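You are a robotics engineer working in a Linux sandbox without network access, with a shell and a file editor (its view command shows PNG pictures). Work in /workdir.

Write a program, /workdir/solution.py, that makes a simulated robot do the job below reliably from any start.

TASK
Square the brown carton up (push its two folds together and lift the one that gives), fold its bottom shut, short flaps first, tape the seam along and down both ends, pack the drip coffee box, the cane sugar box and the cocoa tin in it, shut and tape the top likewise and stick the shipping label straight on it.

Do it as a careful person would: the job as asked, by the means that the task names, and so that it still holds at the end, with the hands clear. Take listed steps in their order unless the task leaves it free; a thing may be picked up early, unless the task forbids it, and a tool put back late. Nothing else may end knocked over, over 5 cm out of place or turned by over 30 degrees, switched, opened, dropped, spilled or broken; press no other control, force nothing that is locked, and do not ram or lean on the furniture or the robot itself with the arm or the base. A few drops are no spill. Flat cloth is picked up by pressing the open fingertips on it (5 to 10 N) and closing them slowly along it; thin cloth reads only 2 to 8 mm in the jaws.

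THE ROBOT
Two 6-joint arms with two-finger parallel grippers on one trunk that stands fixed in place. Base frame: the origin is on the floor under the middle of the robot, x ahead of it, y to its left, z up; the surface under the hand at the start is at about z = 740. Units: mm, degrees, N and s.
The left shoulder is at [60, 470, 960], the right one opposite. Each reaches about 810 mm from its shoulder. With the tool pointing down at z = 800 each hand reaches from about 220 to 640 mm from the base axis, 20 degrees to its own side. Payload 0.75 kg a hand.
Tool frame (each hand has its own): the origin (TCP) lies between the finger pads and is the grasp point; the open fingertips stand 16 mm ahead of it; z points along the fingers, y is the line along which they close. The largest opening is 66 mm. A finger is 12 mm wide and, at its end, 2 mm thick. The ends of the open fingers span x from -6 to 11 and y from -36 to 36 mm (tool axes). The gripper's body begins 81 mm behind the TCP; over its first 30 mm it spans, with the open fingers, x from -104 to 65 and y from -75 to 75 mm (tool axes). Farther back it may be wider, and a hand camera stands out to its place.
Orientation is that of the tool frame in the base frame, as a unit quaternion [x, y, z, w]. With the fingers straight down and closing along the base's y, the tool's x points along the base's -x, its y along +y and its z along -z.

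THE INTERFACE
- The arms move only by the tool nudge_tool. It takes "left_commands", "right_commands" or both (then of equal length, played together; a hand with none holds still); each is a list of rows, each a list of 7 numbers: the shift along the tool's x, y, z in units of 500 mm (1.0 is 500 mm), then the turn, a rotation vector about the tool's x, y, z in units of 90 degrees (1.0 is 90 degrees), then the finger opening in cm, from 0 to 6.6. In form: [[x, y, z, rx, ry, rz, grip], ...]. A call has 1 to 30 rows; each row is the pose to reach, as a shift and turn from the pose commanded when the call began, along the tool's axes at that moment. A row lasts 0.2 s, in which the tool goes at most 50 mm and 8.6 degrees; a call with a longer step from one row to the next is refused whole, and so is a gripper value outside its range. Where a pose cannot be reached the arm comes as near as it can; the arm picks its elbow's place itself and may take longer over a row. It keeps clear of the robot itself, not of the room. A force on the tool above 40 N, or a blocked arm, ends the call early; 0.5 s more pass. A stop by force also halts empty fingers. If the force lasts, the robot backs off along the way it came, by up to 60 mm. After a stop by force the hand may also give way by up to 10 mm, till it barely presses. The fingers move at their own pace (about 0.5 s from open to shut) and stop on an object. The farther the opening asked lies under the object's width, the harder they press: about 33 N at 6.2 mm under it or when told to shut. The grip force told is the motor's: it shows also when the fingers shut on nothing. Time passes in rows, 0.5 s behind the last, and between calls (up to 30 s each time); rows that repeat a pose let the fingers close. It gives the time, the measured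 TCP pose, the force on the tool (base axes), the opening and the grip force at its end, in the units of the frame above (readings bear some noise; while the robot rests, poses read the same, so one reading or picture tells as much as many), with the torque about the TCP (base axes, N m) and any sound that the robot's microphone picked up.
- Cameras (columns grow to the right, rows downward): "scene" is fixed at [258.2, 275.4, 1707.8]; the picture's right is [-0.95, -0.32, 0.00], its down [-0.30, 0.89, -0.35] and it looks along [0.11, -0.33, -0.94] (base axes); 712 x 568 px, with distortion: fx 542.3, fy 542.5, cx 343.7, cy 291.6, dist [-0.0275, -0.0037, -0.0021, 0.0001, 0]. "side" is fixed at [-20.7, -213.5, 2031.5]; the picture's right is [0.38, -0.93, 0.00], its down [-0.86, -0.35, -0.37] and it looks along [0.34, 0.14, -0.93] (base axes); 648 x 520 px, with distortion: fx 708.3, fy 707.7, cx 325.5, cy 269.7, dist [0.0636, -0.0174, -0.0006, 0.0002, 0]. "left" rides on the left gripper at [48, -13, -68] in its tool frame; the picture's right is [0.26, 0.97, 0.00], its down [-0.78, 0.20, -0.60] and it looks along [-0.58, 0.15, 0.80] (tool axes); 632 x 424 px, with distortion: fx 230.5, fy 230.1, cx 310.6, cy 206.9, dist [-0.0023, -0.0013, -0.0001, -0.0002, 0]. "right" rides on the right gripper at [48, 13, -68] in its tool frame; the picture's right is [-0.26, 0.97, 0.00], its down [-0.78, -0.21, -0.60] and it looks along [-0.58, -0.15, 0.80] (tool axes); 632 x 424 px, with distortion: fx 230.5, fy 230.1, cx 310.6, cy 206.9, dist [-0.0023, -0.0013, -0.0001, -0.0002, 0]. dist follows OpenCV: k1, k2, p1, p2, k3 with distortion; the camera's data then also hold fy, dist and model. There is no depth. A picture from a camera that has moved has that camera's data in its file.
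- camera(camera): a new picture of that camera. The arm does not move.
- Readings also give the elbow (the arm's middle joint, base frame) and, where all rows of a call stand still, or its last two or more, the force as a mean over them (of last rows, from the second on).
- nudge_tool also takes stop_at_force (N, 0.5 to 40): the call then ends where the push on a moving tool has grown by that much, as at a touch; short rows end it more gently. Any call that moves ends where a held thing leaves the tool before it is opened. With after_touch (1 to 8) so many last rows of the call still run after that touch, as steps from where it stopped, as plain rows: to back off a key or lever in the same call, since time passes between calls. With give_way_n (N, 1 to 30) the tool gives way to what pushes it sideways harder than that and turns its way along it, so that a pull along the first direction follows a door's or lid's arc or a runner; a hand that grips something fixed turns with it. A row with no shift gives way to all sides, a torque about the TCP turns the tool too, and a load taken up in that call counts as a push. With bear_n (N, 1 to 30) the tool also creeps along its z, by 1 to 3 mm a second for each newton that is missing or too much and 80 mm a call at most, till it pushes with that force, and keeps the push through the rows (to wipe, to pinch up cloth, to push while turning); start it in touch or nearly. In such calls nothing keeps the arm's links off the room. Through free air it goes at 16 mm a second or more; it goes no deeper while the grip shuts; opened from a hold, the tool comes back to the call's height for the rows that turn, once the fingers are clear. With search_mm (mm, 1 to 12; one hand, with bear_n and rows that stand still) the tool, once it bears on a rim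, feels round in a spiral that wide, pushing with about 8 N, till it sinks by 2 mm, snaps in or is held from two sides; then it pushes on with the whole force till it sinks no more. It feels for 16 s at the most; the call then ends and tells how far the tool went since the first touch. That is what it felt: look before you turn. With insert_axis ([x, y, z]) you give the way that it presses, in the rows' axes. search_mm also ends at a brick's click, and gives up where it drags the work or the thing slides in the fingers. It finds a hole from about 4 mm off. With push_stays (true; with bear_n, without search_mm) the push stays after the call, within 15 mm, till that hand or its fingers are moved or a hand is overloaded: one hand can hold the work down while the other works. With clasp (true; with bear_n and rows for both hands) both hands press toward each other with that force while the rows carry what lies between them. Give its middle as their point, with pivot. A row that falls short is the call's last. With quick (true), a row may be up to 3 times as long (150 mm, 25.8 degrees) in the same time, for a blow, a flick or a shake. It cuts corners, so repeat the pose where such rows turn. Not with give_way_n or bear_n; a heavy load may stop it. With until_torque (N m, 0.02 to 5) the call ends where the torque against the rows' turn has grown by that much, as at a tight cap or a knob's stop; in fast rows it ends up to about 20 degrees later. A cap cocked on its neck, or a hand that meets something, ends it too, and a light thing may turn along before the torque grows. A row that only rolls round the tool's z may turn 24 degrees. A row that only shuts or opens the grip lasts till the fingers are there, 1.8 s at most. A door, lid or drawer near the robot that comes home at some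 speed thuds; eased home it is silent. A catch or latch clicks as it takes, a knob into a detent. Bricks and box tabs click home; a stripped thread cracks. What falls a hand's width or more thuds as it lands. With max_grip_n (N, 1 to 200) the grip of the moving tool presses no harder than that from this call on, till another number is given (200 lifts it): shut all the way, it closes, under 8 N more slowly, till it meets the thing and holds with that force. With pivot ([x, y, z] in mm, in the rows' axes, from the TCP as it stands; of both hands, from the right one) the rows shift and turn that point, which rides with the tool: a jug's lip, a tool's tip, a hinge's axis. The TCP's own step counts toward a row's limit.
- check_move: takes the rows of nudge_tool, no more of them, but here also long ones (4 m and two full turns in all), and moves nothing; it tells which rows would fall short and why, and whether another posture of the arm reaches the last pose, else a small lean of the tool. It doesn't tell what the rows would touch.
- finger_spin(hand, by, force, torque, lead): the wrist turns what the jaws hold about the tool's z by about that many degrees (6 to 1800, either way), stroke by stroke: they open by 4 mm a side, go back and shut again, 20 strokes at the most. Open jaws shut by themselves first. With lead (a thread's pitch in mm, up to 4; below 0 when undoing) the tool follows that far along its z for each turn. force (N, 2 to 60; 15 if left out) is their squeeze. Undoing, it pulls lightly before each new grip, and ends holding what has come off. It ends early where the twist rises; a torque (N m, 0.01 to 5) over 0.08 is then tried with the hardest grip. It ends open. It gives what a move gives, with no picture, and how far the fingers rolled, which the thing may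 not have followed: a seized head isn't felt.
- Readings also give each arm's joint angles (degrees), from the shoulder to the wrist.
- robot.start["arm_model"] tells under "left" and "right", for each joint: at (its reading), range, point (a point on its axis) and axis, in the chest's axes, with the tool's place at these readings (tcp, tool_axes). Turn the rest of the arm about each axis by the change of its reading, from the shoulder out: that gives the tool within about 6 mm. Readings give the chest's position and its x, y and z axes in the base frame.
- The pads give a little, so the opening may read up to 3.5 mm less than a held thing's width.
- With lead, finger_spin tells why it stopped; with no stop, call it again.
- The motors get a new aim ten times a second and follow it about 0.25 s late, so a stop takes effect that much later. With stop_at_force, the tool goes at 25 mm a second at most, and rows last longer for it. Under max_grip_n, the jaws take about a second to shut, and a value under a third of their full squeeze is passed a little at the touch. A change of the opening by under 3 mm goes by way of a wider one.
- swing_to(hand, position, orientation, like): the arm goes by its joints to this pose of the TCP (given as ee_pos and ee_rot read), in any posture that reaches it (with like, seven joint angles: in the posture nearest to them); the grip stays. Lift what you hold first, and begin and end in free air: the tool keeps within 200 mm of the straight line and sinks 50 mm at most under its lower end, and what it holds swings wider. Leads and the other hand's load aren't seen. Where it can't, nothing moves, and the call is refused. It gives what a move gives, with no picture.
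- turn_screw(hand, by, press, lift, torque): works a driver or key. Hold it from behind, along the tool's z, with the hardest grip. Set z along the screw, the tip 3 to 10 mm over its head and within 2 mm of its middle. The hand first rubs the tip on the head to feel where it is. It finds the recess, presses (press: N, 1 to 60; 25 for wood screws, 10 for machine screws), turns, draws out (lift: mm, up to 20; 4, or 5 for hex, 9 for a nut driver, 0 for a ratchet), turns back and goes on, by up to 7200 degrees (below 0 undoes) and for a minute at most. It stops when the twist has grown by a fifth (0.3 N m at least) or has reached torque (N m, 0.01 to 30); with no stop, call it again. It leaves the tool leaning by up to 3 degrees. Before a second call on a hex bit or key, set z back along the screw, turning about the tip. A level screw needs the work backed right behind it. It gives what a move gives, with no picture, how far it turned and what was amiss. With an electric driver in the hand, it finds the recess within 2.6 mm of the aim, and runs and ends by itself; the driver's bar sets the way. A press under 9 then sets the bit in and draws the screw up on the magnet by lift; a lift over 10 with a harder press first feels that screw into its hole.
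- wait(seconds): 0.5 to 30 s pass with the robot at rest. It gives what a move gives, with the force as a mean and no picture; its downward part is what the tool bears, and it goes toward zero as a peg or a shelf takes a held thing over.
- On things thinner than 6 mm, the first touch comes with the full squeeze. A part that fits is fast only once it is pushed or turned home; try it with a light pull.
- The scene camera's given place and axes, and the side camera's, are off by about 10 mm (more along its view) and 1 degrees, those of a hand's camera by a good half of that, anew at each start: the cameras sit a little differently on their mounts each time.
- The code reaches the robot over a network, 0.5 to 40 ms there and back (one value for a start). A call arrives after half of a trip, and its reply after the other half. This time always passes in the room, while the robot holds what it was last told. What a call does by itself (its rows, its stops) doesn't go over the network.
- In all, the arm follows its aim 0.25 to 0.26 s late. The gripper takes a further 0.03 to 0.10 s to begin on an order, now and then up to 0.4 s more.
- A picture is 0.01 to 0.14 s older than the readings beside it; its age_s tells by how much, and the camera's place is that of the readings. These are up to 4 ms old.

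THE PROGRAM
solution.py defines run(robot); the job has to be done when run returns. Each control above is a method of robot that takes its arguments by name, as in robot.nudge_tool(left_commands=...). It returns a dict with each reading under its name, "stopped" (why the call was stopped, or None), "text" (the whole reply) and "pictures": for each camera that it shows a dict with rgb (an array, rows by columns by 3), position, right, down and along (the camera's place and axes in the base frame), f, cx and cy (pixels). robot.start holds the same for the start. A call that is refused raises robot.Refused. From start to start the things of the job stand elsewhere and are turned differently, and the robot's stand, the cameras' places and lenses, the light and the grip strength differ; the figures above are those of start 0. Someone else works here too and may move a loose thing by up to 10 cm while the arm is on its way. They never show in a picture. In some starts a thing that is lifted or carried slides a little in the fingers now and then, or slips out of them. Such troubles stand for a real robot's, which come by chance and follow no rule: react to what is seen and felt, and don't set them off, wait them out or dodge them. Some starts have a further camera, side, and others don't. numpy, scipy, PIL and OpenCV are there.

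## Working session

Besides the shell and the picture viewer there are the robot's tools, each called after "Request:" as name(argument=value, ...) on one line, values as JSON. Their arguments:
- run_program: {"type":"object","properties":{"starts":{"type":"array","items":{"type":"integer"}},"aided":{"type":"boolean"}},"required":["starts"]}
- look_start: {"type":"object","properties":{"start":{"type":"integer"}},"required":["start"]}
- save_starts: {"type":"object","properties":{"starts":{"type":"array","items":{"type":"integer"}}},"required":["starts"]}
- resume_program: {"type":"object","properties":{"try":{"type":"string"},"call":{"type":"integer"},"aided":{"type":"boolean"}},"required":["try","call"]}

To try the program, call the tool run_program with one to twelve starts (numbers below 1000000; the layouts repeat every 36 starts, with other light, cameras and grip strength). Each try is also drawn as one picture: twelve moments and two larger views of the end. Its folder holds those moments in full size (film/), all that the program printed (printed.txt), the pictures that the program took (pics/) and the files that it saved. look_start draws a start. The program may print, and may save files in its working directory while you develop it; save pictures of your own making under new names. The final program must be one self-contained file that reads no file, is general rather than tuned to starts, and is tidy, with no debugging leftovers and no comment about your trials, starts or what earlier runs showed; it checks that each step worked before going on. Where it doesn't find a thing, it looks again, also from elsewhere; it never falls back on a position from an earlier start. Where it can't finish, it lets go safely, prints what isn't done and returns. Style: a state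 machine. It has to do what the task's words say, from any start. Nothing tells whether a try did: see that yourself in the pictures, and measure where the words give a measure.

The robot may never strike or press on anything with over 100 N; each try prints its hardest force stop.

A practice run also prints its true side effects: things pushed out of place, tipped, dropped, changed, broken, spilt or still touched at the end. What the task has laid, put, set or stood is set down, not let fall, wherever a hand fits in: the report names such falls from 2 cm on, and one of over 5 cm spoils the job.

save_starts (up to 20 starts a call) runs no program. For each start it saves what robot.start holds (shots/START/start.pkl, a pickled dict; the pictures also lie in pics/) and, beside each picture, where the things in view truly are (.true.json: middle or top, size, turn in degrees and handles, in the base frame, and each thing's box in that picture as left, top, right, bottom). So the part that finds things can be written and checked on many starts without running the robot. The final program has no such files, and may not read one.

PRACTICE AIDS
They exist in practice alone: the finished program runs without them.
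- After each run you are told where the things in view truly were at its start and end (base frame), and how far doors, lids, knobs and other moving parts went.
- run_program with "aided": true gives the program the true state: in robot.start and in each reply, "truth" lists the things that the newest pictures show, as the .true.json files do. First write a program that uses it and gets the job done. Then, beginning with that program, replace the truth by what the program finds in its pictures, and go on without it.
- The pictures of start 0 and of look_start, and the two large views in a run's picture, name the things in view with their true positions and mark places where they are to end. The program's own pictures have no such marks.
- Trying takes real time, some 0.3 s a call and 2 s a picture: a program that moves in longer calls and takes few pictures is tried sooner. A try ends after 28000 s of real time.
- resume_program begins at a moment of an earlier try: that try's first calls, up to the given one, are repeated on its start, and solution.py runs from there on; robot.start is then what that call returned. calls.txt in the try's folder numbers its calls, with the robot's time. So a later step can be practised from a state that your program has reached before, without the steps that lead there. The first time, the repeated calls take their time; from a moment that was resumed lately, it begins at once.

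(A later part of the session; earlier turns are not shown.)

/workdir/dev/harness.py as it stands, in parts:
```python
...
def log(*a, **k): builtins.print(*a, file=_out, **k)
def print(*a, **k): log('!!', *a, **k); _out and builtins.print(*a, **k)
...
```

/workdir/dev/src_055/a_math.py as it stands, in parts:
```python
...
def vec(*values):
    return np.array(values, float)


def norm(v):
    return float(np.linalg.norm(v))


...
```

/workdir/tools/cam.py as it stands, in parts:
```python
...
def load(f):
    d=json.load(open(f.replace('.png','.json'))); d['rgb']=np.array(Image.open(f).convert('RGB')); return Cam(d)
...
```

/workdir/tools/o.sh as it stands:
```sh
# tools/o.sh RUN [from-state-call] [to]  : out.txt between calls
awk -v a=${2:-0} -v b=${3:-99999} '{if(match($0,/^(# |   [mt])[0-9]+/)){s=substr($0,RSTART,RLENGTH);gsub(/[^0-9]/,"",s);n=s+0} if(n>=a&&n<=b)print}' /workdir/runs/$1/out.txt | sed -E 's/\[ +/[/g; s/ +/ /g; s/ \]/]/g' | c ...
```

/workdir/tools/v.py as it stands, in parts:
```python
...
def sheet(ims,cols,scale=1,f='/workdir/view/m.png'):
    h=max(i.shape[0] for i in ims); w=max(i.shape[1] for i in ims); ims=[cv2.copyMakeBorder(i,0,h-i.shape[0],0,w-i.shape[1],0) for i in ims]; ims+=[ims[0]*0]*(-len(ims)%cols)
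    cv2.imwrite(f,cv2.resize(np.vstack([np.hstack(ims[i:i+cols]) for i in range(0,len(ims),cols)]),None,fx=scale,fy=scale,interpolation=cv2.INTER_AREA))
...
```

```bash
cd /workdir; W=150 tools/o.sh 057_start22 187 380 | grep -v '^ m.* r \[' | awk 'NR>22' | head -150
```

```text
 t219 true -117 16 v -22 psi 169 est -115 21 want -114 24 170 0 0 gap 28.2
 fit [221] q 0.32 [-5.5 -2.1 -2.7 2.4]
 t222 true -158 -52 v -9 psi 169 est -158 -49 want -156 -48 170 0 0 gap 28.2
 t223 true -132 -53 v -10 psi 169 est -132 -50 want -132 -48 170 0 0 gap 28.2
 t224 true -121 -55 v -12 psi 169 est -121 -48 want -120 -48 170 2 0 gap 28.0
 t225 true -121 -55 v -12 psi 169 est -121 -49 want -120 -48 170 6 -1 gap 28.0
 t226 true -121 -51 v -14 psi 168 est -120 -42 want -120 -40 170 6 -1 gap 28.0 rip
 t227 true -121 -41 v -13 psi 168 est -120 -34 want -120 -32 170 6 -1 gap 28.0
 t228 true -121 -34 v -15 psi 168 est -120 -26 want -120 -24 170 6 -1 gap 28.0 rip
 t229 true -121 -26 v -15 psi 168 est -121 -18 want -120 -16 170 6 -1 gap 28.0
 t230 true -121 -18 v -15 psi 168 est -120 -10 want -120 -8 170 6 -1 gap 28.0 rip
 t231 true -122 -10 v -12 psi 168 est -121 -2 want -120 0 170 6 -1 gap 28.0
 t232 true -102 11 v -21 psi 171 est -101 15 want -120 8 170 6 -1 gap 27.4
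 t233 true -118 19 v -16 psi 169 est -116 25 want -114 24 170 0 0 gap 27.1
 t234 true -131 -16 v -17 psi 138 est -109 23 want -108 24 140 0 0 gap 27.1
 fit [236] q 0.17 [-1. -3.6 -8.8 3.1]
 t237 true -123 -19 v 23 psi 107 est -70 41 want -101 26 98 0 0 gap 23.5
 t238 true -140 -33 v 24 psi 103 est -79 30 want -101 19 98 0 0 gap 21.7 snap
 t239 true -172 -62 v 19 psi 95 est -102 2 want -101 12 98 0 4 gap 21.7
 t240 true -173 -72 v 17 psi 96 est -104 2 want -101 12 98 0 4 gap 21.7
 t241 true -174 -82 v 20 psi 96 est -103 2 want -101 12 98 0 4 gap 21.7
 t242 true -172 -90 v 19 psi 96 est -102 3 want -101 12 98 0 4 gap 21.7
 t243 true -173 -100 v 22 psi 95 est -102 2 want -101 12 98 0 4 gap 21.7
 t244 true -172 -110 v 20 psi 96 est -101 3 want -101 12 98 0 4 gap 21.7
 t245 true -170 -119 v 21 psi 95 est -100 2 want -101 12 98 0 4 gap 21.7
 t246 true -170 -129 v 21 psi 96 est -100 3 want -101 12 98 0 4 gap 21.7
!! tape: the roller did not find the carton
 m247 l [340 -5 1030] e[3 2 1] F[2 0 -3] g66 bbf=53 fbf=53 lw=88
 t248 true -169 -123 v 24 psi 96 est -101 16 want -101 18 98 0 0 gap 21.7
 t249 true -215 -72 v 26 psi 118 est -173 63 want -170 60 120 0 0 gap 21.7
# 258 check_tape t=403 real=661
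 find [261, 265] card q 0.77 [360.1 -43.3 -57.9 -1.7 90. 90. 90. 126.2 -3.8 0.2 -0.6 -2.1] 1.2s
 = carton [360.1 -43.3 -58.7] flaps [90 90 90 90] err [3.1 4.1] -0.9 z 866 bbf=53 fbf=53 lw=88
 = tape 48 49 49 101 62 65 94 96 73 62 24 68 22 7 3
# 286 hold t=433 real=702
 enter 286 left room 14 option [0] [60 11 96 0 28 0]
 m288 l [339 -9 996] e[-1 0 -2] F[1 -1 2] g66 bbf=53 fbf=53 lw=88
 m289 l [339 -10 948] e[-1 0 0] F[0 -1 5] g66 bbf=62 fbf=62 lw=88
 m290 l [338 -11 924] e[-2 -2 3] F[-1 4 16] g65 lw=87
 find [294] card q 0.84 [358.7 -42.5 -57.8 -2.5 90. 90. 90. 106.1 0. 0.5 -0.6 0.] 0.8s
 = carton [358.7 -42.5 -59.] flaps [90 90 90 90] err [1.2 5.4] -1.6 z 866 lw=87
# 294 tape t=443 real=716
 enter 294 right room 13 option [0] [-11 22 94 0 65 158]
 find [298] red q 0.91 [530.4 -541.8 12.7] 0.1s
 = gun [762.6 -523.4] err [9.3 4.9] -0.3
 enter 298 right room 14 option [0] [-7 35 70 0 74 160]
 find [301] red q 0.90 [531.1 -540. 13.4] 0.1s
 = gun [763. -518.8] err [9.8 7.1] 0.4
 enter 301 right room 14 option [0] [-7 36 70 0 74 160]
 fit [309] q 0.84 [3.1 -3.7 -0. -1.2]
 t312 true -126 60 v -2 psi 143 est -124 66 want -126 65 145 0 0 gap 21.9
 fit [314] q 0.56 [-0.8 -1. 1.2 0.8]
 t315 true -157 -54 v -5 psi 168 est -157 -48 want -156 -48 170 0 0 gap 21.9
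 t316 true -132 -58 v -6 psi 168 est -133 -50 want -132 -48 170 0 0 gap 21.9
 t317 true -121 -54 v -6 psi 169 est -121 -48 want -120 -48 170 2 0 gap 21.9
 t318 true -121 -54 v -6 psi 169 est -120 -48 want -120 -48 170 4 -1 gap 21.9
 t319 true -121 -49 v -5 psi 168 est -121 -40 want -120 -40 170 4 -1 gap 21.9 rip
 t320 true -120 -40 v -7 psi 168 est -121 -31 want -120 -32 170 4 -1 gap 21.9 rip
 t321 true -120 -31 v -7 psi 169 est -120 -24 want -120 -24 170 4 -1 gap 21.9
 t322 true -120 -24 v -6 psi 168 est -121 -16 want -120 -16 170 4 -1 gap 21.9
 t323 true -120 -16 v -7 psi 168 est -121 -7 want -120 -8 170 4 -1 gap 21.9
 t324 true -120 -6 v -5 psi 169 est -121 0 want -120 0 170 4 -1 gap 21.9
 t325 true -116 4 v -5 psi 169 est -116 12 want -120 8 170 4 -1 gap 21.9 rip
 t326 true -110 18 v -4 psi 168 est -109 24 want -114 24 170 0 0 gap 21.9
 t327 true -111 21 v -4 psi 138 est -108 23 want -108 24 140 0 0 gap 21.9
 fit [329] q 0.48 [-1. 0.3 0.1 1.1]
 t330 true -106 27 v -3 psi 96 est -99 26 want -101 26 98 0 0 gap 21.9
 t331 true -103 23 v -2 psi 96 est -98 21 want -101 19 98 0 0 gap 21.9
 t332 true -103 12 v -4 psi 96 est -97 11 want -101 12 98 0 4 gap 21.9 rip
 t333 true -84 13 v -3 psi 88 est -79 11 want -81 12 90 0 5 gap 21.9 rip
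 t334 true -67 13 v -1 psi 88 est -62 12 want -61 12 90 0 5 gap 21.9
 t335 true -47 13 v 0 psi 88 est -42 12 want -41 12 90 0 5 gap 21.9 rip
 t336 true -26 13 v 1 psi 88 est -21 12 want -21 12 90 0 5 gap 21.9
 t337 true -26 12 v 1 psi 88 est -20 12 want -20 12 90 0 5 gap 21.9
 m338 l [329 6 953] e[-2 1 0] F[2 -4 0] g66 lw=87
 m339 l [412 -11 941] e[0 -1 3] F[-6 4 0] g0 lw=87
 m340 l [412 -14 923] e[0 -3 1] F[2 0 16] g0 lw=87
 t341 true -4 12 v -0 psi 78 est 2 11 want 0 12 79 0 5 gap 21.9 rip
 t342 true 17 12 v 2 psi 67 est 22 11 want 20 12 69 0 5 gap 21.9 rip
 t343 true 35 12 v 2 psi 57 est 41 11 want 40 12 58 0 5 gap 21.9 rip
 t344 true 56 12 v 2 psi 46 est 61 11 want 60 12 48 0 5 gap 21.9 rip
 t345 true 73 12 v 6 psi 36 est 79 11 want 78 12 38 0 5 gap 21.9 rip
 t346 true 80 12 v 6 psi 36 est 84 12 want 84 12 38 0 4 gap 21.9
 t347 true 86 12 v 6 psi 36 est 90 12 want 90 12 38 0 4 gap 21.9
 t348 true 91 12 v 7 psi 36 est 95 12 want 96 12 38 0 4 gap 21.9
 t349 true 95 12 v 6 psi 36 est 101 12 want 102 12 38 0 4 gap 21.9 rip
 t350 true 104 12 v 6 psi 36 est 108 12 want 108 12 38 0 4 gap 21.9
 t351 true 117 3 v 0 psi 36 est 123 2 want 114 12 38 0 4 gap 21.9
 t352 true 127 -1 v 9 psi 22 est 128 -2 want 128 -4 24 0 0 gap 21.9
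 fit [354] q 0.71 [-1. -0.6 0.4 1.7]
 t355 true 128 -2 v 9 psi 23 est 128 -2 want 128 -5 24 0 0 gap 21.9
 t356 true 121 -9 v 9 psi 23 est 119 -7 want 120 -8 24 -3 0 gap 21.9
 t357 true 120 -5 v 9 psi 23 est 120 -3 want 120 -5 24 -4 0 gap 21.9 rip
 t358 true 120 -12 v 8 psi 24 est 120 -8 want 120 -12 24 -4 0 gap 21.9
 t359 true 120 -20 v 8 psi 24 est 120 -17 want 120 -20 24 -4 0 gap 21.9 rip
 t360 true 120 -31 v 5 psi 24 est 120 -27 want 120 -29 24 -4 0 gap 21.9
 t361 true 119 -42 v 6 psi 29 est 121 -37 want 120 -38 30 -4 0 gap 21.8 rip
 t362 true 121 -50 v 8 psi 30 est 120 -45 want 120 -48 30 -4 0 gap 21.8
 t363 true 120 -55 v 7 psi 30 est 120 -51 want 120 -54 30 -4 0 gap 21.8
 t364 true 120 -60 v 6 psi 37 est 119 -54 want 120 -54 36 -4 0 gap 22.1
 t365 true 120 -60 v 5 psi 42 est 118 -53 want 120 -54 42 -4 0 gap 21.8
 t366 true 121 -62 v 4 psi 49 est 118 -54 want 120 -54 48 -4 0 gap 21.8 snap
 t367 true 164 -51 v 5 psi 50 est 161 -44 want 160 -48 48 0 0 gap 21.8
 t369 true -178 50 v -10 psi 119 est -172 61 want -170 60 120 0 0 gap 21.7
 STOP 371 in row 16 (right hand): the held thing left the tool; the commanded pose is now the measured
!! tape: stopped in row 16 (right hand): the held thing left the tool; the commanded pose is now the measured one
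 m372 l [421 6 1025] e[1 1 -1] F[0 -1 -2] g0 lw=87
 MOVED 376 red tape gun [495. -355. 827.] -> [504. -331. 827.]
# 376 check_tape t=562 real=933
 m378 l [270 87 1157] e[0 0 -1] F[-2 4 -3] g66 lw=87
```

```bash
cd /workdir; W=170 tools/o.sh 057_start22 187 220 | head -60; W=170 tools/o.sh 057_start22 366 376
```

```text
# 187 tape t=296 real=447
 enter 187 right room 13 option [0] [-11 21 94 0 64 157]
 find [191] red q 0.88 [452.6 -559.6 11.6] 0.5s
 = gun [685. -545.6] err [11.1 4.6] -0.4
 enter 191 right room 14 option [0] [-11 22 94 0 65 158]
 m193 r [496 -550 775] e[2 1 2] F[2 -1 1] g46 
 m194 r [498 -550 745] e[4 1 13] F[-9 1 22] g46 
 m195 r [496 -550 752] e[2 1 5] F[4 -1 -3] g46 
 m196 r [495 -550 752] e[1 1 5] F[3 -1 0] g22 
 m197 r [522 -469 753] e[2 -3 3] F[-6 -2 4] g22 
 fit [199] q 0.85 [2.1 -2.3 -0.2 -0.4]
 m200 r [459 -464 822] e[-2 2 -5] F[1 0 -3] g22 
 m201 r [516 -438 873] e[-1 -1 1] F[-1 0 -9] g22 
 m202 r [435 -158 983] e[-2 1 0] F[-5 -1 -4] g22 
 t202 true -125 60 v 3 psi 144 est -124 65 want -126 65 145 0 0 gap 21.6
 fit [204] q 0.42 [-1.1 -0.4 1.1 0.3]
 m205 r [478 -204 886] e[24 -20 15] F[2 -6 7] g25 
 t205 true -119 -116 v -8 psi 154 est -191 -75 want -156 -48 170 0 0 gap 25.1
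 m206 r [479 -207 873] e[40 -40 3] F[11 -14 -6] g28 D58 
 t206 true -120 -109 v -6 psi 158 est -193 -79 want -132 -48 170 0 0 gap 28.5
 m207 r [475 -202 867] e[45 -44 -4] F[11 -14 -7] g30 D74 lw=87
 t207 true -120 -86 v -3 psi 164 est -184 -72 want -120 -48 170 2 0 gap 30.5
 m208 r [458 -208 870] e[-6 4 -1] F[-3 0 -1] g30 lw=87
 t208 true -121 -43 v -32 psi 174 est -114 -42 want -120 -48 170 2 0 gap 29.8
 m209 r [463 -205 871] e[0 0 0] F[4 -2 -8] g29 lw=87
 t209 true -121 -49 v -26 psi 172 est -121 -36 want -120 -48 170 2 0 gap 28.6
 m210 r [464 -204 871] e[0 1 1] F[-1 -4 -3] g28 lw=87
 t210 true -122 -64 v -27 psi 169 est -120 -46 want -120 -48 170 4 -1 gap 28.5
 m211 r [465 -203 877] e[0 1 -2] F[6 -4 -9] g29 lw=87
 t211 true -121 -58 v -22 psi 169 est -120 -46 want -120 -40 170 4 -1 gap 28.9
 m212 r [465 -203 885] e[0 0 -1] F[6 -5 -9] g29 lw=87
 t212 true -122 -45 v -25 psi 170 est -121 -33 want -120 -32 170 4 -1 gap 28.9
 m213 r [465 -203 892] e[0 0 -3] F[6 -5 -10] g29 lw=87
 t213 true -122 -38 v -25 psi 170 est -120 -27 want -120 -24 170 4 -1 gap 28.9
 m214 r [465 -203 901] e[-1 0 -2] F[6 -5 -10] g29 lw=87
 t214 true -122 -31 v -25 psi 169 est -120 -18 want -120 -16 170 4 -1 gap 28.9
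 m215 r [465 -203 908] e[-1 -1 -2] F[6 -4 -9] g29 lw=87
 t215 true -122 -22 v -25 psi 170 est -120 -10 want -120 -8 170 4 -1 gap 28.9
 m216 r [465 -203 917] e[-2 -1 -2] F[6 -4 -9] g29 lw=87
 t216 true -121 -15 v -21 psi 169 est -120 -2 want -120 0 170 4 -1 gap 28.9
 m217 r [465 -203 924] e[-2 -1 -2] F[6 -5 -9] g29 lw=87
 t217 true -121 -7 v -22 psi 170 est -120 6 want -120 8 170 4 -1 gap 28.9
 m218 r [456 -190 935] e[-11 11 0] F[5 -1 -8] g28 lw=87
 t218 true -107 10 v -27 psi 171 est -105 23 want -120 16 170 4 -1 gap 28.2
 m219 r [462 -198 951] e[-2 -3 -3] F[0 1 -8] g28 lw=87
 t219 true -117 16 v -22 psi 169 est -115 21 want -114 24 170 0 0 gap 28.2
 fit [221] q 0.32 [-5.5 -2.1 -2.7 2.4]
 m366 r [299 57 857] e[2 -2 0] F[-1 13 -6] g22 lw=87
 t366 true 121 -62 v 4 psi 49 est 118 -54 want 120 -54 48 -4 0 gap 21.8 snap
 m367 r [274 93 867] e[-2 -1 4] F[0 -9 -5] g22 lw=87
 t367 true 164 -51 v 5 psi 50 est 161 -44 want 160 -48 48 0 0 gap 21.8
 m369 r [447 -192 972] e[-1 -2 1] F[-5 -1 -4] g22 lw=87
 t369 true -178 50 v -10 psi 119 est -172 61 want -170 60 120 0 0 gap 21.7
 m370 r [528 -434 878] e[0 -1 1] F[0 -2 -1] g22 lw=87
 STOP 371 in row 16 (right hand): the held thing left the tool; the commanded pose is now the measured
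 m371 r [478 -281 916] e[0 0 1] F[-1 -1 -4] g0 lw=87
!! tape: stopped in row 16 (right hand): the held thing left the tool; the commanded pose is now the measured one
 m372 l [421 6 1025] e[1 1 -1] F[0 -1 -2] g0 lw=87
 MOVED 376 red tape gun [495. -355. 827.] -> [504. -331. 827.]
# 376 check_tape t=562 real=933
```

```bash
cd /workdir; ls runs/057_start22 | grep -v 'see_\|state_'; ls runs/057_start22/film; python3 - <<'E'
exec(open('tools/v.py').read())
L=pickle.load(open('runs/057_start22/log.pkl','rb'))[0]
for k,name,r in L:
    if k in (202,203,204,205,206,207,208,369,370,371,372,373,374,375,376,377,380,385,390,400,407,410):
        t=r.get('truth') or []; t=t['things'] if isinstance(t,dict) else t
        g=[x for x in t if x['name']=='red tape gun']
        print(k,name,r['time'],r.get('right_ee_pos'),r.get('right_finger_gap'),g and (g[0]['centre'],g[0]['handles'],g[0].get('yaw'),g[0].get('size')), [l for l in r['text'].split('\n') if 'heard' in l])
E
```

```text
calls.txt
film
film.png
grips.pkl
log.pkl
out.txt
pics
printed.txt
solution.py
00_0s.png
01_49s.png
02_93s.png
03_142s.png
04_217s.png
05_325s.png
06_497s.png
07_592s.png
08_694s.png
09_825s.png
10_971s.png
11_1188s.png
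202 nudge_tool 324.7 [538.2, -314.4, 1061.0] 21.6 ([516.0, -284.0, 1021.0], [[551.0, -339.0, 1090.0]], 123.0, [307.0, 125.0, 58.0]) []
203 wait 325.9 [538.4, -314.3, 1061.3] 21.6 ([516.0, -284.0, 1021.0], [[551.0, -339.0, 1090.0]], 123.0, [307.0, 125.0, 58.0]) []Traceback (most recent call last):
  File "<stdin>", line 7, in <module>
KeyError: 'time'
```

```bash
cd /workdir; python3 - <<'E'
exec(open('tools/v.py').read())
L=pickle.load(open('runs/057_start22/log.pkl','rb'))[0]
for k,name,r in L:
    if k in (201,202,205,206,207,208,209,220,234,236,237,238,239,249,250,251,252,253,369,370,371,372,373,374,375,376,377,380,385,390,400,407,410):
        t=r.get('truth') or []; t=t['things'] if isinstance(t,dict) else t
        g=[x for x in t if x['name']=='red tape gun']
        if 'right_ee_pos' in r:
            R=Rotation.from_quat(r['right_ee_rot']).as_matrix(); p=vec(*r['right_ee_pos'])
            print(k,name,r['time'],p,r.get('right_finger_gap'),g and (g[0]['centre'], R.T@(g[0]['centre']-p),R.T@(g[0]['handles'][0]-p),g[0].get('yaw')), [l for l in r['text'].split('\n') if 'heard' in l])
E
```

```text
201 nudge_tool 321.8 [ 518.5 -481.  1059.6] 21.6 ([514.0, -492.0, 1016.0], array([ 43.9, -10.1,  -3.3]), array([-50.5,   6.6,  -5.8]), -65.0) []
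202 nudge_tool 324.7 [ 538.2 -314.4 1061. ] 21.6 ([516.0, -284.0, 1021.0], array([54. , -9.7, -2.4]), array([-39.5,   6.7,  -2.4]), 123.0) []
205 nudge_tool 329.1 [ 576.4 -384.3  883.1] 25.1 ([511.0, -287.0, 817.0], array([128.3, -38.6, -12.8]), array([41.2, -1. , -4.1]), 124.0) []
206 nudge_tool 330.7 [ 567.8 -391.6  875.9] 28.5 ([506.0, -290.0, 816.0], array([119.9, -56.5, -12.5]), array([38.1, -6.8, -3.9]), 121.0) []
207 nudge_tool 331.8 [ 559.5 -388.5  871.4] 30.5 ([498.0, -282.0, 824.0], array([114.5, -64.1, -12.7]), array([36.2, -9.6, -3.7]), 120.0) []
208 nudge_tool 333.2 [ 571.2 -378.7  867.5] 29.8 ([489.0, -278.0, 840.0], array([116.5, -62.7, -12.7]), array([ 36.4, -11.2,  -3.8]), 130.0) []
209 nudge_tool 334.1 [ 572.5 -378.2  868. ] 28.6 ([493.0, -277.0, 838.0], array([116.7, -60.7, -13. ]), array([36.9, -9.4, -3.8]), 129.0) []
220 wait 344.9 [ 573.3 -371.5  949.5] 28.2 ([495.0, -273.0, 912.0], array([117.2, -57.8, -12.8]), array([36.5, -8.7, -3.8]), 129.0) []
234 nudge_tool 360.3 [ 556.6 -343.7 1049.5] 27.1 ([500.0, -275.0, 959.0], array([116.4, -48.6, -14.1]), array([34.3, -2.2, -3.6]), 129.0) []
237 nudge_tool 364.5 [ 491.6 -248.3 1137.5] 23.5 ([482.0, -220.0, 1019.0], array([119.3, -23.5, -12.1]), array([28.5,  6.5, -4.8]), 108.0) []
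238 nudge_tool 365.9 [ 490.9 -248.9 1132. ] 21.7 ([487.0, -227.0, 1011.0], array([122.1,  -9.1, -12. ]), array([28.8,  9.2, -4.3]), 102.0) ['heard: snap']
239 nudge_tool 367.0 [ 491.2 -247.5 1113.2] 21.7 ([493.0, -241.0, 992.0], array([120.5,  -8.6, -11.6]), array([28.1,  9.7, -4.5]), 92.0) []
249 nudge_tool 380.5 [ 564.9 -361.9 1063.3] 21.7 ([545.0, -313.0, 948.0], array([125.9,  -8.2, -13.2]), array([33.6,  9.6, -3.8]), 113.0) []
250 nudge_tool 382.6 [ 518.2 -482.3 1060.4] 21.7 ([503.0, -496.0, 941.0], array([120. , -11.4, -12.1]), array([26.4,  6.7, -4.8]), -164.0) []
251 nudge_tool 386.4 [ 452.7 -480.1  888.6] 21.7 ([434.0, -350.0, 873.0], array([130.3, -16.4, -16.3]), array([36.9,  2. , -6.3]), 95.0) []
252 nudge_tool 392.0 [ 500.4 -520.6  768.9] 21.7 ([573.0, -418.0, 769.0], array([124.3, -18.7,   0.2]), array([31.3, -0.1, -0.1]), 47.0) []
253 nudge_tool 393.8 [ 486.7 -555.   768. ] 21.7 ([604.0, -510.0, 769.0], array([124.2, -18.8,  -1.5]), array([31.1, -0.3, -0.2]), 13.0) []
369 nudge_tool 545.9 [ 512.8 -310.1 1114.7] 21.7 ([503.0, -297.0, 1068.0], array([48.9, -7.4, -0.1]), array([-44.5,   8.3,  -2.3]), 121.0) []
370 nudge_tool 548.1 [ 519.7 -483.1 1060.1] 21.7 ([518.0, -493.0, 1017.0], array([43.3, -9.3, -0.4]), array([-50.9,   6.2,  -5.1]), 17.0) []
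371 nudge_tool 551.9 [ 459.3 -481.5  904.6] 0.0 ([495.0, -355.0, 827.0], array([138.1, -41.5,  49.9]), array([76.1, 28.1, 33.1]), 96.0) []
372 nudge_tool 554.9 [ 459.8 -481.3  905.2] 0.0 ([495.0, -355.0, 827.0], array([138.1, -42.3,  49.6]), array([75.9, 27.4, 32.9]), 96.0) []
373 swing_to 556.6 [ 460.1 -481.1  905.6] 0.0 ([495.0, -355.0, 827.0], array([137.9, -42.8,  49.4]), array([75.8, 26.9, 32.8]), 96.0) []
374 swing_to 557.9 [ 460.1 -481.4  905.7] 0.0 ([495.0, -355.0, 827.0], array([138.3, -42.8,  49.2]), array([76.1, 26.8, 32.7]), 96.0) []
375 swing_to 559.9 [ 497.3 -275.3 1390.6] 0.0 [] []
376 swing_to 561.7 [ 438.8 -442.3 1215.1] 0.0 ([504.0, -331.0, 827.0], array([268. , 111.4, 288.1]), array([196.5,  61.6, 250.3]), 108.0) []
377 swing_to 563.5 [ 438.4 -442.5 1214.6] 0.0 [] []
385 swing_to 574.5 [ 260.1 -169.2 1170.7] 65.9 [] []
390 wait 579.6 [ 416.4 -231.5 1114.7] 65.9 ([504.0, -331.0, 827.0], array([261.7, -42.6, 173.4]), array([259.1, -40.3,  78.4]), 108.0) []
400 nudge_tool 598.9 [ 429.3 -147.4  932.5] 65.9 [] []
407 swing_to 614.0 [ 480.6 -153.9 1004.8] 65.9 ([458.0, -408.0, 789.0], array([-195.9, -249.1, -105.9]), array([-191.3, -338.7, -138.7]), 57.0) []
```

View /workdir/runs/057_start22/film.png

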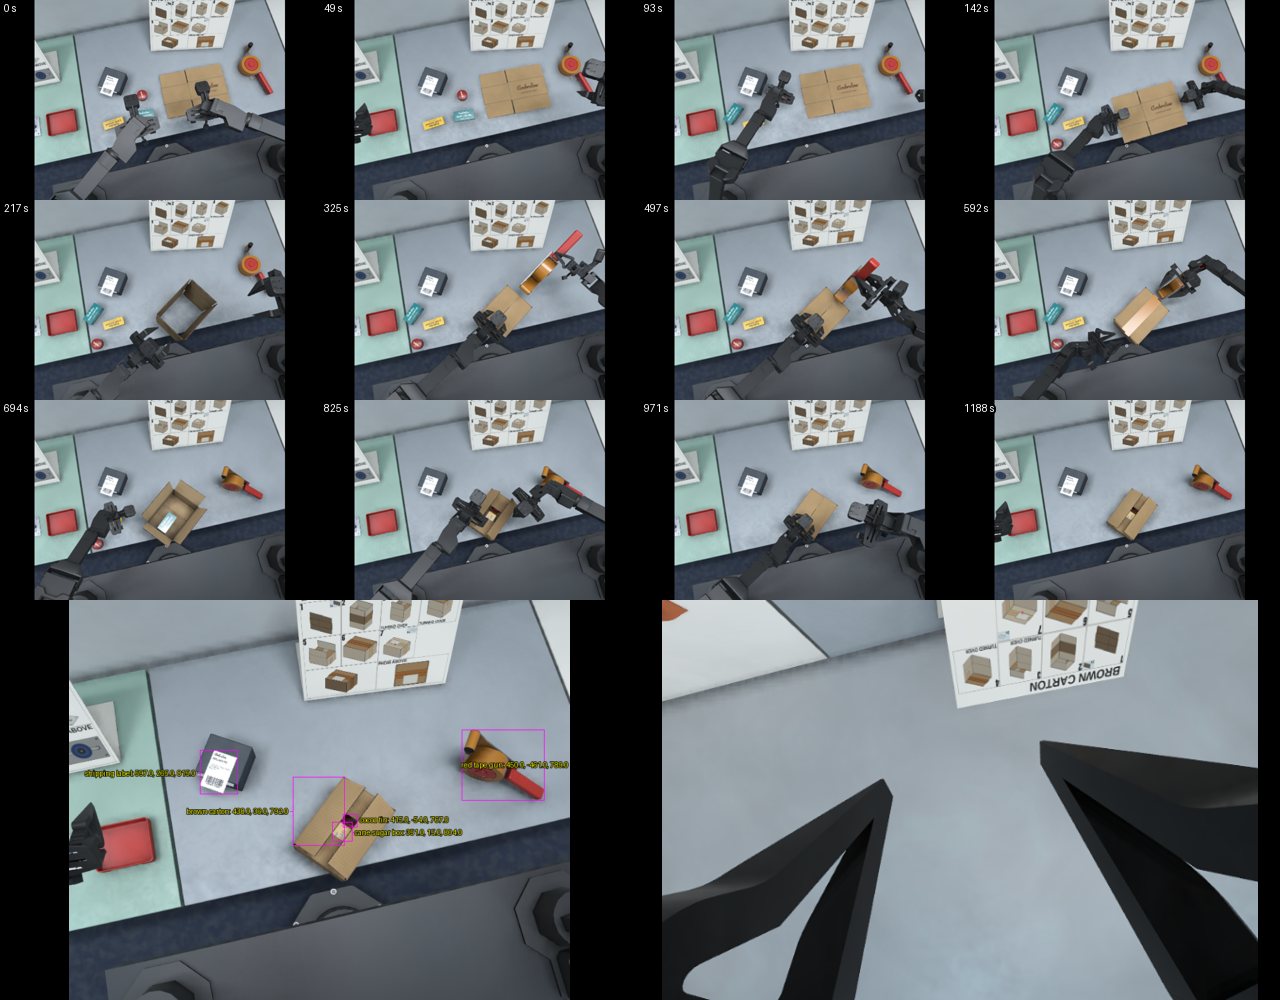

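```bash
cd /workdir; cat > tools/slips.py <<'E'
import sys,glob,pickle,numpy as np
from scipy.spatial.transform import Rotation
np.set_printoptions(precision=0,suppress=True,linewidth=170)
for d in sorted(sum((glob.glob(f'/workdir/runs/{r}_start*') for r in sys.argv[1:]),[])):
    try: L=pickle.load(open(d+'/log.pkl','rb'))[0]
    except Exception: continue
    last={}; out=[]; F=[]
    for k,name,r in L:
        t=r.get('truth') or []; t=t['things'] if isinstance(t,dict) else t
        if 'right_ee_pos' not in r: continue
        for x in t:
            n=x['name']
            if n not in ('red tape gun','drip coffee box','cane sugar box','cocoa tin','shipping label'): continue
            a='right' if 'gun' in n else 'left'
            R=Rotation.from_quat(r[a+'_ee_rot']).as_matrix(); p=np.array(r[a+'_ee_pos'])
            loc=R.T@((x['handles'][0] if 'gun' in n else x['centre'])-p)
            held=r[a+'_gripper_force']>10 and np.linalg.norm(loc)<130 and (r[a+'_finger_gap']>10 or 'label' in n)
            if held and 'gun' in n: F.append(r[a+'_gripper_force'])
            if held and n in last and np.linalg.norm(loc-last[n][1])>(9 if 'gun' in n else 5) and 'label' not in n: out.append(f"{k} {n.split()[-2]} {last[n][1]}->{loc} t={r['time']:.0f}")
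            if held: last[n]=(k,loc)
            else: last.pop(n,None)
    print(d.split('/')[-1],'grip %.0f'%np.median(F) if F else '',*out[:8],sep='\n    ')
E
python3 tools/slips.py 055 056 057
```

```text
055_start120
    grip 28
    358 sugar [109.   9.  33.]->[ 85.   7. -48.] t=570
    426 tape [-50.  -7.  -7.]->[-35. -13.  -4.] t=694
    427 tape [-35. -13.  -4.]->[-50. -15.  -9.] t=697
    442 tape [-50. -14.  -9.]->[-37. -16.  -6.] t=714
    480 tape [-30. -14.  -7.]->[-45.  -7. -10.] t=766
056_start2
    grip 27
    217 tape [-40.   2.  -9.]->[-19.  -9.   5.] t=342
    218 tape [-19.  -9.   5.]->[-25.  23.   4.] t=346
    219 tape [-25.  23.   4.]->[-23.  -9.   8.] t=349
    234 tape [-26. -15.   8.]->[-24.  12.   5.] t=368
    276 tape [-52.  11.  -5.]->[-20.   1.  -0.] t=419
    277 tape [-20.   1.  -0.]->[-20.  22.  -3.] t=421
    278 tape [-20.  22.  -3.]->[-14.  -9.  -3.] t=425
    279 tape [-14.  -9.  -3.]->[-34.   0.  -9.] t=431
056_start22
    grip 32
    201 tape [-38.   2.  -3.]->[-50.   7.  -6.] t=320
    202 tape [-50.   7.  -6.]->[-39.   7.  -2.] t=323
    217 tape [-36.   3.  -1.]->[-49.   7.  -5.] t=343
    257 tape [-51.  -7.  -5.]->[-45.   7. -13.] t=393
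    259 tape [-46.   6. -14.]->[-35.   2. -12.] t=399
    260 tape [-35.   2. -12.]->[-46.  -1.  -1.] t=404
056_start3
    grip 21
    204 tape [-44.  -4.  -7.]->[-41.   1. -18.] t=310
    205 tape [-41.   1. -18.]->[-51.  -3. -20.] t=315
    206 tape [-51.  -3. -20.]->[-40.   7. -17.] t=318
    220 tape [-37.   6. -16.]->[-49.   2. -18.] t=336
    271 tape [-37.  -8. -15.]->[-43.   2. -21.] t=396
    273 tape [-43.  -3. -22.]->[-34.   2. -20.] t=402
    274 tape [-34.   2. -20.]->[-40.  -4.  -5.] t=408
    386 sugar [104.  -4.  33.]->[ 80.  -2. -48.] t=593
056_start84
    grip 21
    206 tape [-51.  -7.  -8.]->[-35. -12.  -5.] t=323
    207 tape [-35. -12.  -5.]->[-51. -15. -12.] t=326
    224 tape [-55.  -9. -12.]->[-37. -16.  -7.] t=348
    269 tape [-30. -18.  -1.]->[-27. -14. -10.] t=404
    271 tape [-27. -11.  -8.]->[-42.  -7. -11.] t=410
    330 tape [-49.  -6.  -9.]->[-34. -12.  -6.] t=491
    331 tape [-34. -12.  -6.]->[-49. -14. -12.] t=494
    347 tape [-53.  -9. -12.]->[-37. -17.  -8.] t=514
057_start14
    grip 33
    69 sugar [ 1. -3. 14.]->[ 6. -4. 12.] t=85
    83 coffee [ 2. -4. 19.]->[ 7. -6. 15.] t=109
    100 cocoa [ 6. -4. 16.]->[18. -6. 14.] t=135
    102 coffee [59. 74. 87.]->[ 3. 77. 30.] t=138
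    228 tape [-48.   1. -11.]->[-42.  -7. -10.] t=352
    229 tape [-42.  -7. -10.]->[-48.  -1. -12.] t=355
    287 tape [-39.  -9. -15.]->[-45.  -0. -15.] t=432
    288 tape [-45.  -0. -15.]->[-41.  -0.  -6.] t=438
057_start16
    
057_start18
    grip 33
    67 sugar [ 5. -7. 19.]->[ 3. -4. 22.] t=80
    80 coffee [  6. -11.  24.]->[ 11. -12.  19.] t=101
    82 coffee [ 13. -12.  19.]->[ 20. -13.  18.] t=105
    97 cocoa [ 5. -6. 25.]->[ 17. -12.  22.] t=126
    98 cocoa [ 17. -12.  22.]->[14. -8. 25.] t=127
    270 tape [-46.   2.  -5.]->[-36.  -3.   2.] t=409
    271 tape [-36.  -3.   2.]->[-38.  12.  -3.] t=414
    272 tape [-38.  12.  -3.]->[-36.  -3.  -1.] t=417
057_start2
    grip 27
    242 tape [-41.   3. -11.]->[-20.  -9.   3.] t=370
    243 tape [-20.  -9.   3.]->[-26.  24.   3.] t=375
    244 tape [-26.  24.   3.]->[-25.  -9.   6.] t=378
    262 tape [-24.  -8.   6.]->[-24.  11.   4.] t=399
    301 tape [-56.   6. -11.]->[-31.  19.  -7.] t=446
    302 tape [-31.  19.  -7.]->[-22.  -5.  -1.] t=450
    303 tape [-22.  -5.  -1.]->[-21.  21.  -4.] t=451
    304 tape [-21.  21.  -4.]->[-15.  -9.  -4.] t=455
057_start22
    grip 32
    77 cocoa [ 8.  1. 24.]->[ 3.  2. 23.] t=102
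    201 tape [-39.   2.  -3.]->[-50.   7.  -6.] t=322
    202 tape [-50.   7.  -6.]->[-39.   7.  -2.] t=325
    205 tape [-39.   7.  -3.]->[41. -1. -4.] t=329
    237 tape [34. -2. -4.]->[29.  6. -5.] t=364
    251 tape [26.  7. -5.]->[37.  2. -6.] t=386
    311 tape [-40.   1.  -3.]->[-51.   6.  -4.] t=471
    312 tape [-51.   6.  -4.]->[-42.   7.  -1.] t=474
057_start28
    
057_start29
    
    61 cocoa [ 5.  5. 22.]->[-0.  4. 23.] t=76
    90 sugar [12. -1. 19.]->[ 7.  3. 20.] t=124
057_start33
    grip 31
    220 tape [-40.   2.  -7.]->[-29.   4. -11.] t=344
    221 tape [-29.   4. -11.]->[-44.  13. -13.] t=348
    222 tape [-44.  13. -13.]->[-29.  11.  -8.] t=351
    240 tape [-30.  13.  -8.]->[-42.  15. -11.] t=373
    277 tape [-48.  -2. -16.]->[-40.   7. -16.] t=418
    278 tape [-40.   7. -16.]->[-31.  14. -13.] t=422
    279 tape [-31.  14. -13.]->[-41.  11. -17.] t=424
    280 tape [-41.  11. -17.]->[-26.   4. -15.] t=427
057_start5
    
057_start84
    grip 21
    206 tape [-52.  -8.  -7.]->[-36. -13.  -5.] t=324
    207 tape [-36. -13.  -5.]->[-52. -15. -10.] t=327
    227 tape [-49. -16. -10.]->[-36. -16.  -7.] t=351
    240 tape [-44. -17. -10.]->[-34. -13.  -6.] t=368
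    241 tape [-34. -13.  -6.]->[-49.  -8.  -8.] t=372
    284 tape [-50.  -7.  -8.]->[-30. -12.  -9.] t=439
    285 tape [-30. -12.  -9.]->[-46. -14. -14.] t=442
    304 tape [-46. -14. -15.]->[-30. -15. -13.] t=464
```

```bash
cd /workdir; python3 - <<'E'
import cv2,glob
exec(open('tools/v.py').read())
fs=['runs/057_start22/see_0204.jpg','runs/057_start22/see_0221.jpg']+sorted(glob.glob('runs/057_start22/see_055*.jpg'))[:2]
print(fs)
sheet([cv2.imread(f) for f in fs],2)
E
W=150 tools/o.sh 057_start16 50 80; W=150 tools/o.sh 057_start84 496 512
```

```text
['runs/057_start22/see_0204.jpg', 'runs/057_start22/see_0221.jpg', 'runs/057_start22/see_0553.jpg', 'runs/057_start22/see_0557.jpg']
# 52 clear_table t=60 real=86
 enter 52 left room 14 option [0] [31 2 120 17 47 -57]
 m54 l [351 246 808] e[0 0 0] F[-4 2 1] g66 
 find [56] yellow q 0.88 [347.8 243.5 -77.3] 0.2s
 = cane sugar box [347.8 243.5] err [-3.2 1.5] -0
 m57 l [347 244 792] e[-1 1 0] F[1 1 2] g50 
 m58 l [347 244 768] e[-1 0 0] F[0 0 3] g50 
 m59 l [346 244 768] e[-2 0 0] F[0 0 5] g41 
 m60 l [346 244 768] e[-2 0 0] F[0 0 0] g66 
!! clear_table: the good is not in the fingers
 m61 l [348 246 884] e[1 1 1] F[-1 0 -3] g66 
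# 63 clear_table t=80 real=113
 enter 63 left room 14 option [0] [32 2 121 17 46 -56]
 m65 l [348 245 809] e[0 1 1] F[-3 2 0] g66 
 find [67] yellow q 0.88 [344.4 242.4 -77.6] 0.1s
 = cane sugar box [344.4 242.4] err [-2.6 1.4] 0
 m68 l [343 243 791] e[-1 0 -1] F[1 0 3] g50 
 m69 l [343 242 767] e[-1 0 -1] F[1 -1 1] g50 
 m70 l [342 243 767] e[-2 1 -1] F[-1 1 3] g41 
 m71 l [342 243 766] e[-2 1 -2] F[1 0 1] g66 
!! clear_table: the good is not in the fingers
 m72 l [345 246 884] e[1 2 1] F[0 1 -2] g66 
# 73 clear_table t=96 real=134
 enter 73 left room 14 option [0] [32 2 121 17 46 -56]
 m75 l [345 244 809] e[1 2 1] F[-3 2 0] g66 
 find [77] yellow q 0.88 [340.7 241.2 -77.7] 0.2s
 = cane sugar box [340.7 241.2] err [-2.3 1.2] 0
 m78 l [340 241 792] e[0 0 0] F[1 0 2] g50 
 m79 l [339 241 768] e[-2 -1 0] F[0 -1 2] g50 
 m80 l [338 241 768] e[-2 0 0] F[-1 1 3] g41 
 m496 l [318 56 972] e[0 1 0] F[0 0 -4] g0 r [437 -91 976] e[-1 2 4] F[0 0 -3] g0 btf=-25 ftf=-26 ltf=-28 rtf=-31
# 496 pack t=764 real=1363
 enter 496 left room 11 option [0] [12 -7 131 -6 39 16]
 m498 l [385 413 809] e[0 -1 1] F[-3 0 1] g66 btf=-25 ftf=-26 ltf=-28 rtf=-31
 find [500] teal q 0.59 [380.9 439.6 -89.3] 0.2s
 find [500] teal q 0.54 [378.4 440.8 -89.2] 0.1s
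 m501 l [384 413 887] e[-2 0 -1] F[4 0 -1] g66 btf=-25 ftf=-26 ltf=-28 rtf=-31
 find [504] teal q 0.98 [358.7 412.1 0.6] 0.1s
 = drip coffee box [358.7 412.1] err [-5.3 2.1] -0
 enter 504 left room 11 option [0] [12 -6 131 -6 39 17]
 m506 l [386 412 808] e[-1 0 0] F[-4 0 1] g66 btf=-25 ftf=-26 ltf=-28 rtf=-31
 find [508] teal q 0.59 [381.1 439.6 -89.3] 0.2s
 find [508] teal q 0.55 [378.1 440.8 -89.3] 0.3s
 m509 l [385 413 886] e[-2 0 -2] F[4 0 0] g66 btf=-25 ftf=-26 ltf=-28 rtf=-31
 find [512] teal q 0.97 [359. 412.5 0.5] 0.1s
 = drip coffee box [359. 412.5] err [-5. 2.5] -0
 enter 512 left room 11 option [0] [12 -6 131 -6 39 17]
```

View /workdir/view/m.png

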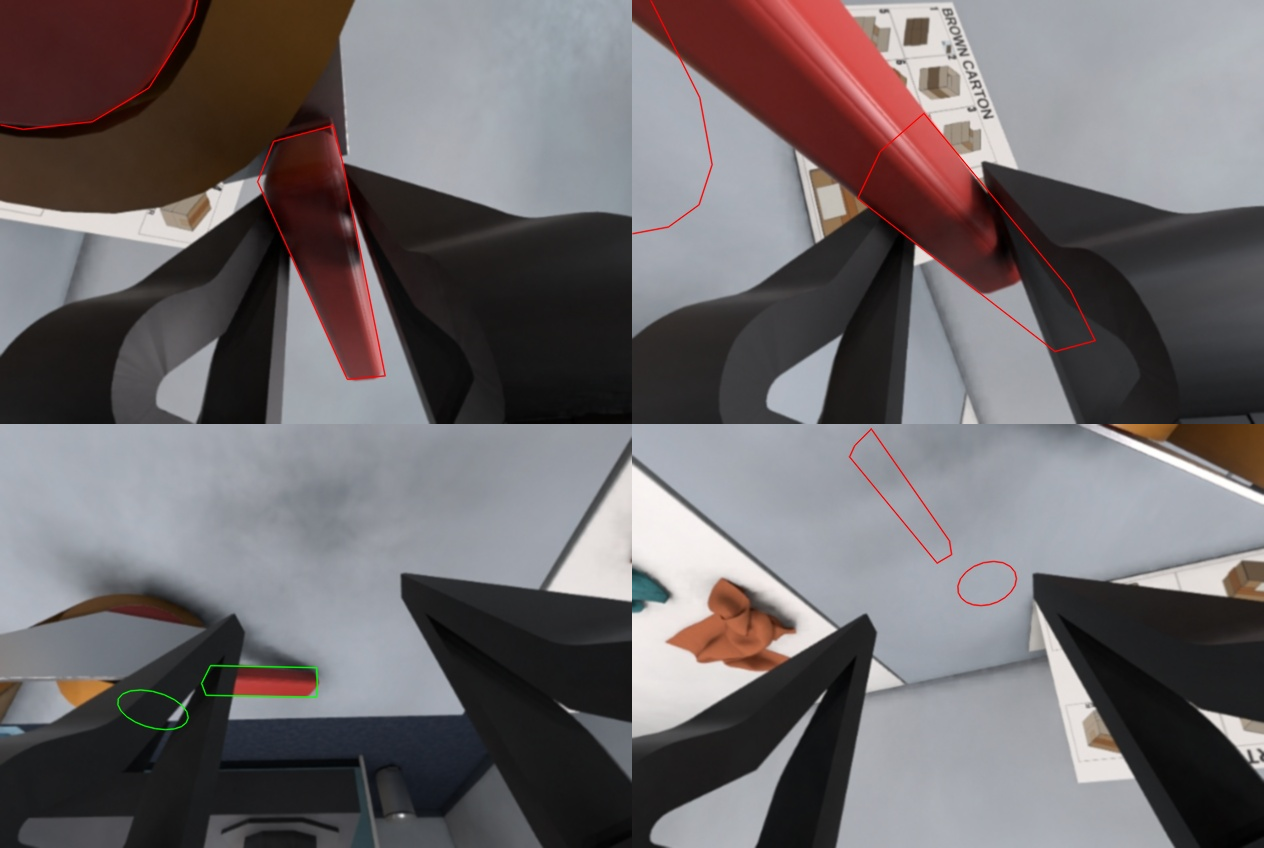

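```bash
cd /workdir; grep -n 'find.*yellow' runs/057_start16/out.txt | head -5; python3 - <<'E'
import cv2,glob
exec(open('tools/v.py').read())
fs=sorted(glob.glob('runs/057_start16/see_004*.jpg'))[-2:]+['runs/057_start16/see_0056.jpg','runs/057_start84/see_0500.jpg']
print(fs)
sheet([cv2.imread(f) for f in fs],2)
E
```

```text
11:  find [46] yellow q 0.70 [351.9 244.6 -76.6] 0.2s
12:  find [46] yellow q 0.88 [351.4 245.6 -77.4] 0.1s
24:  find [56] yellow q 0.88 [347.8 243.5 -77.3] 0.2s
35:  find [67] yellow q 0.88 [344.4 242.4 -77.6] 0.1s
46:  find [77] yellow q 0.88 [340.7 241.2 -77.7] 0.2s
['runs/057_start16/see_0043.jpg', 'runs/057_start16/see_0046.jpg', 'runs/057_start16/see_0056.jpg', 'runs/057_start84/see_0500.jpg']
```

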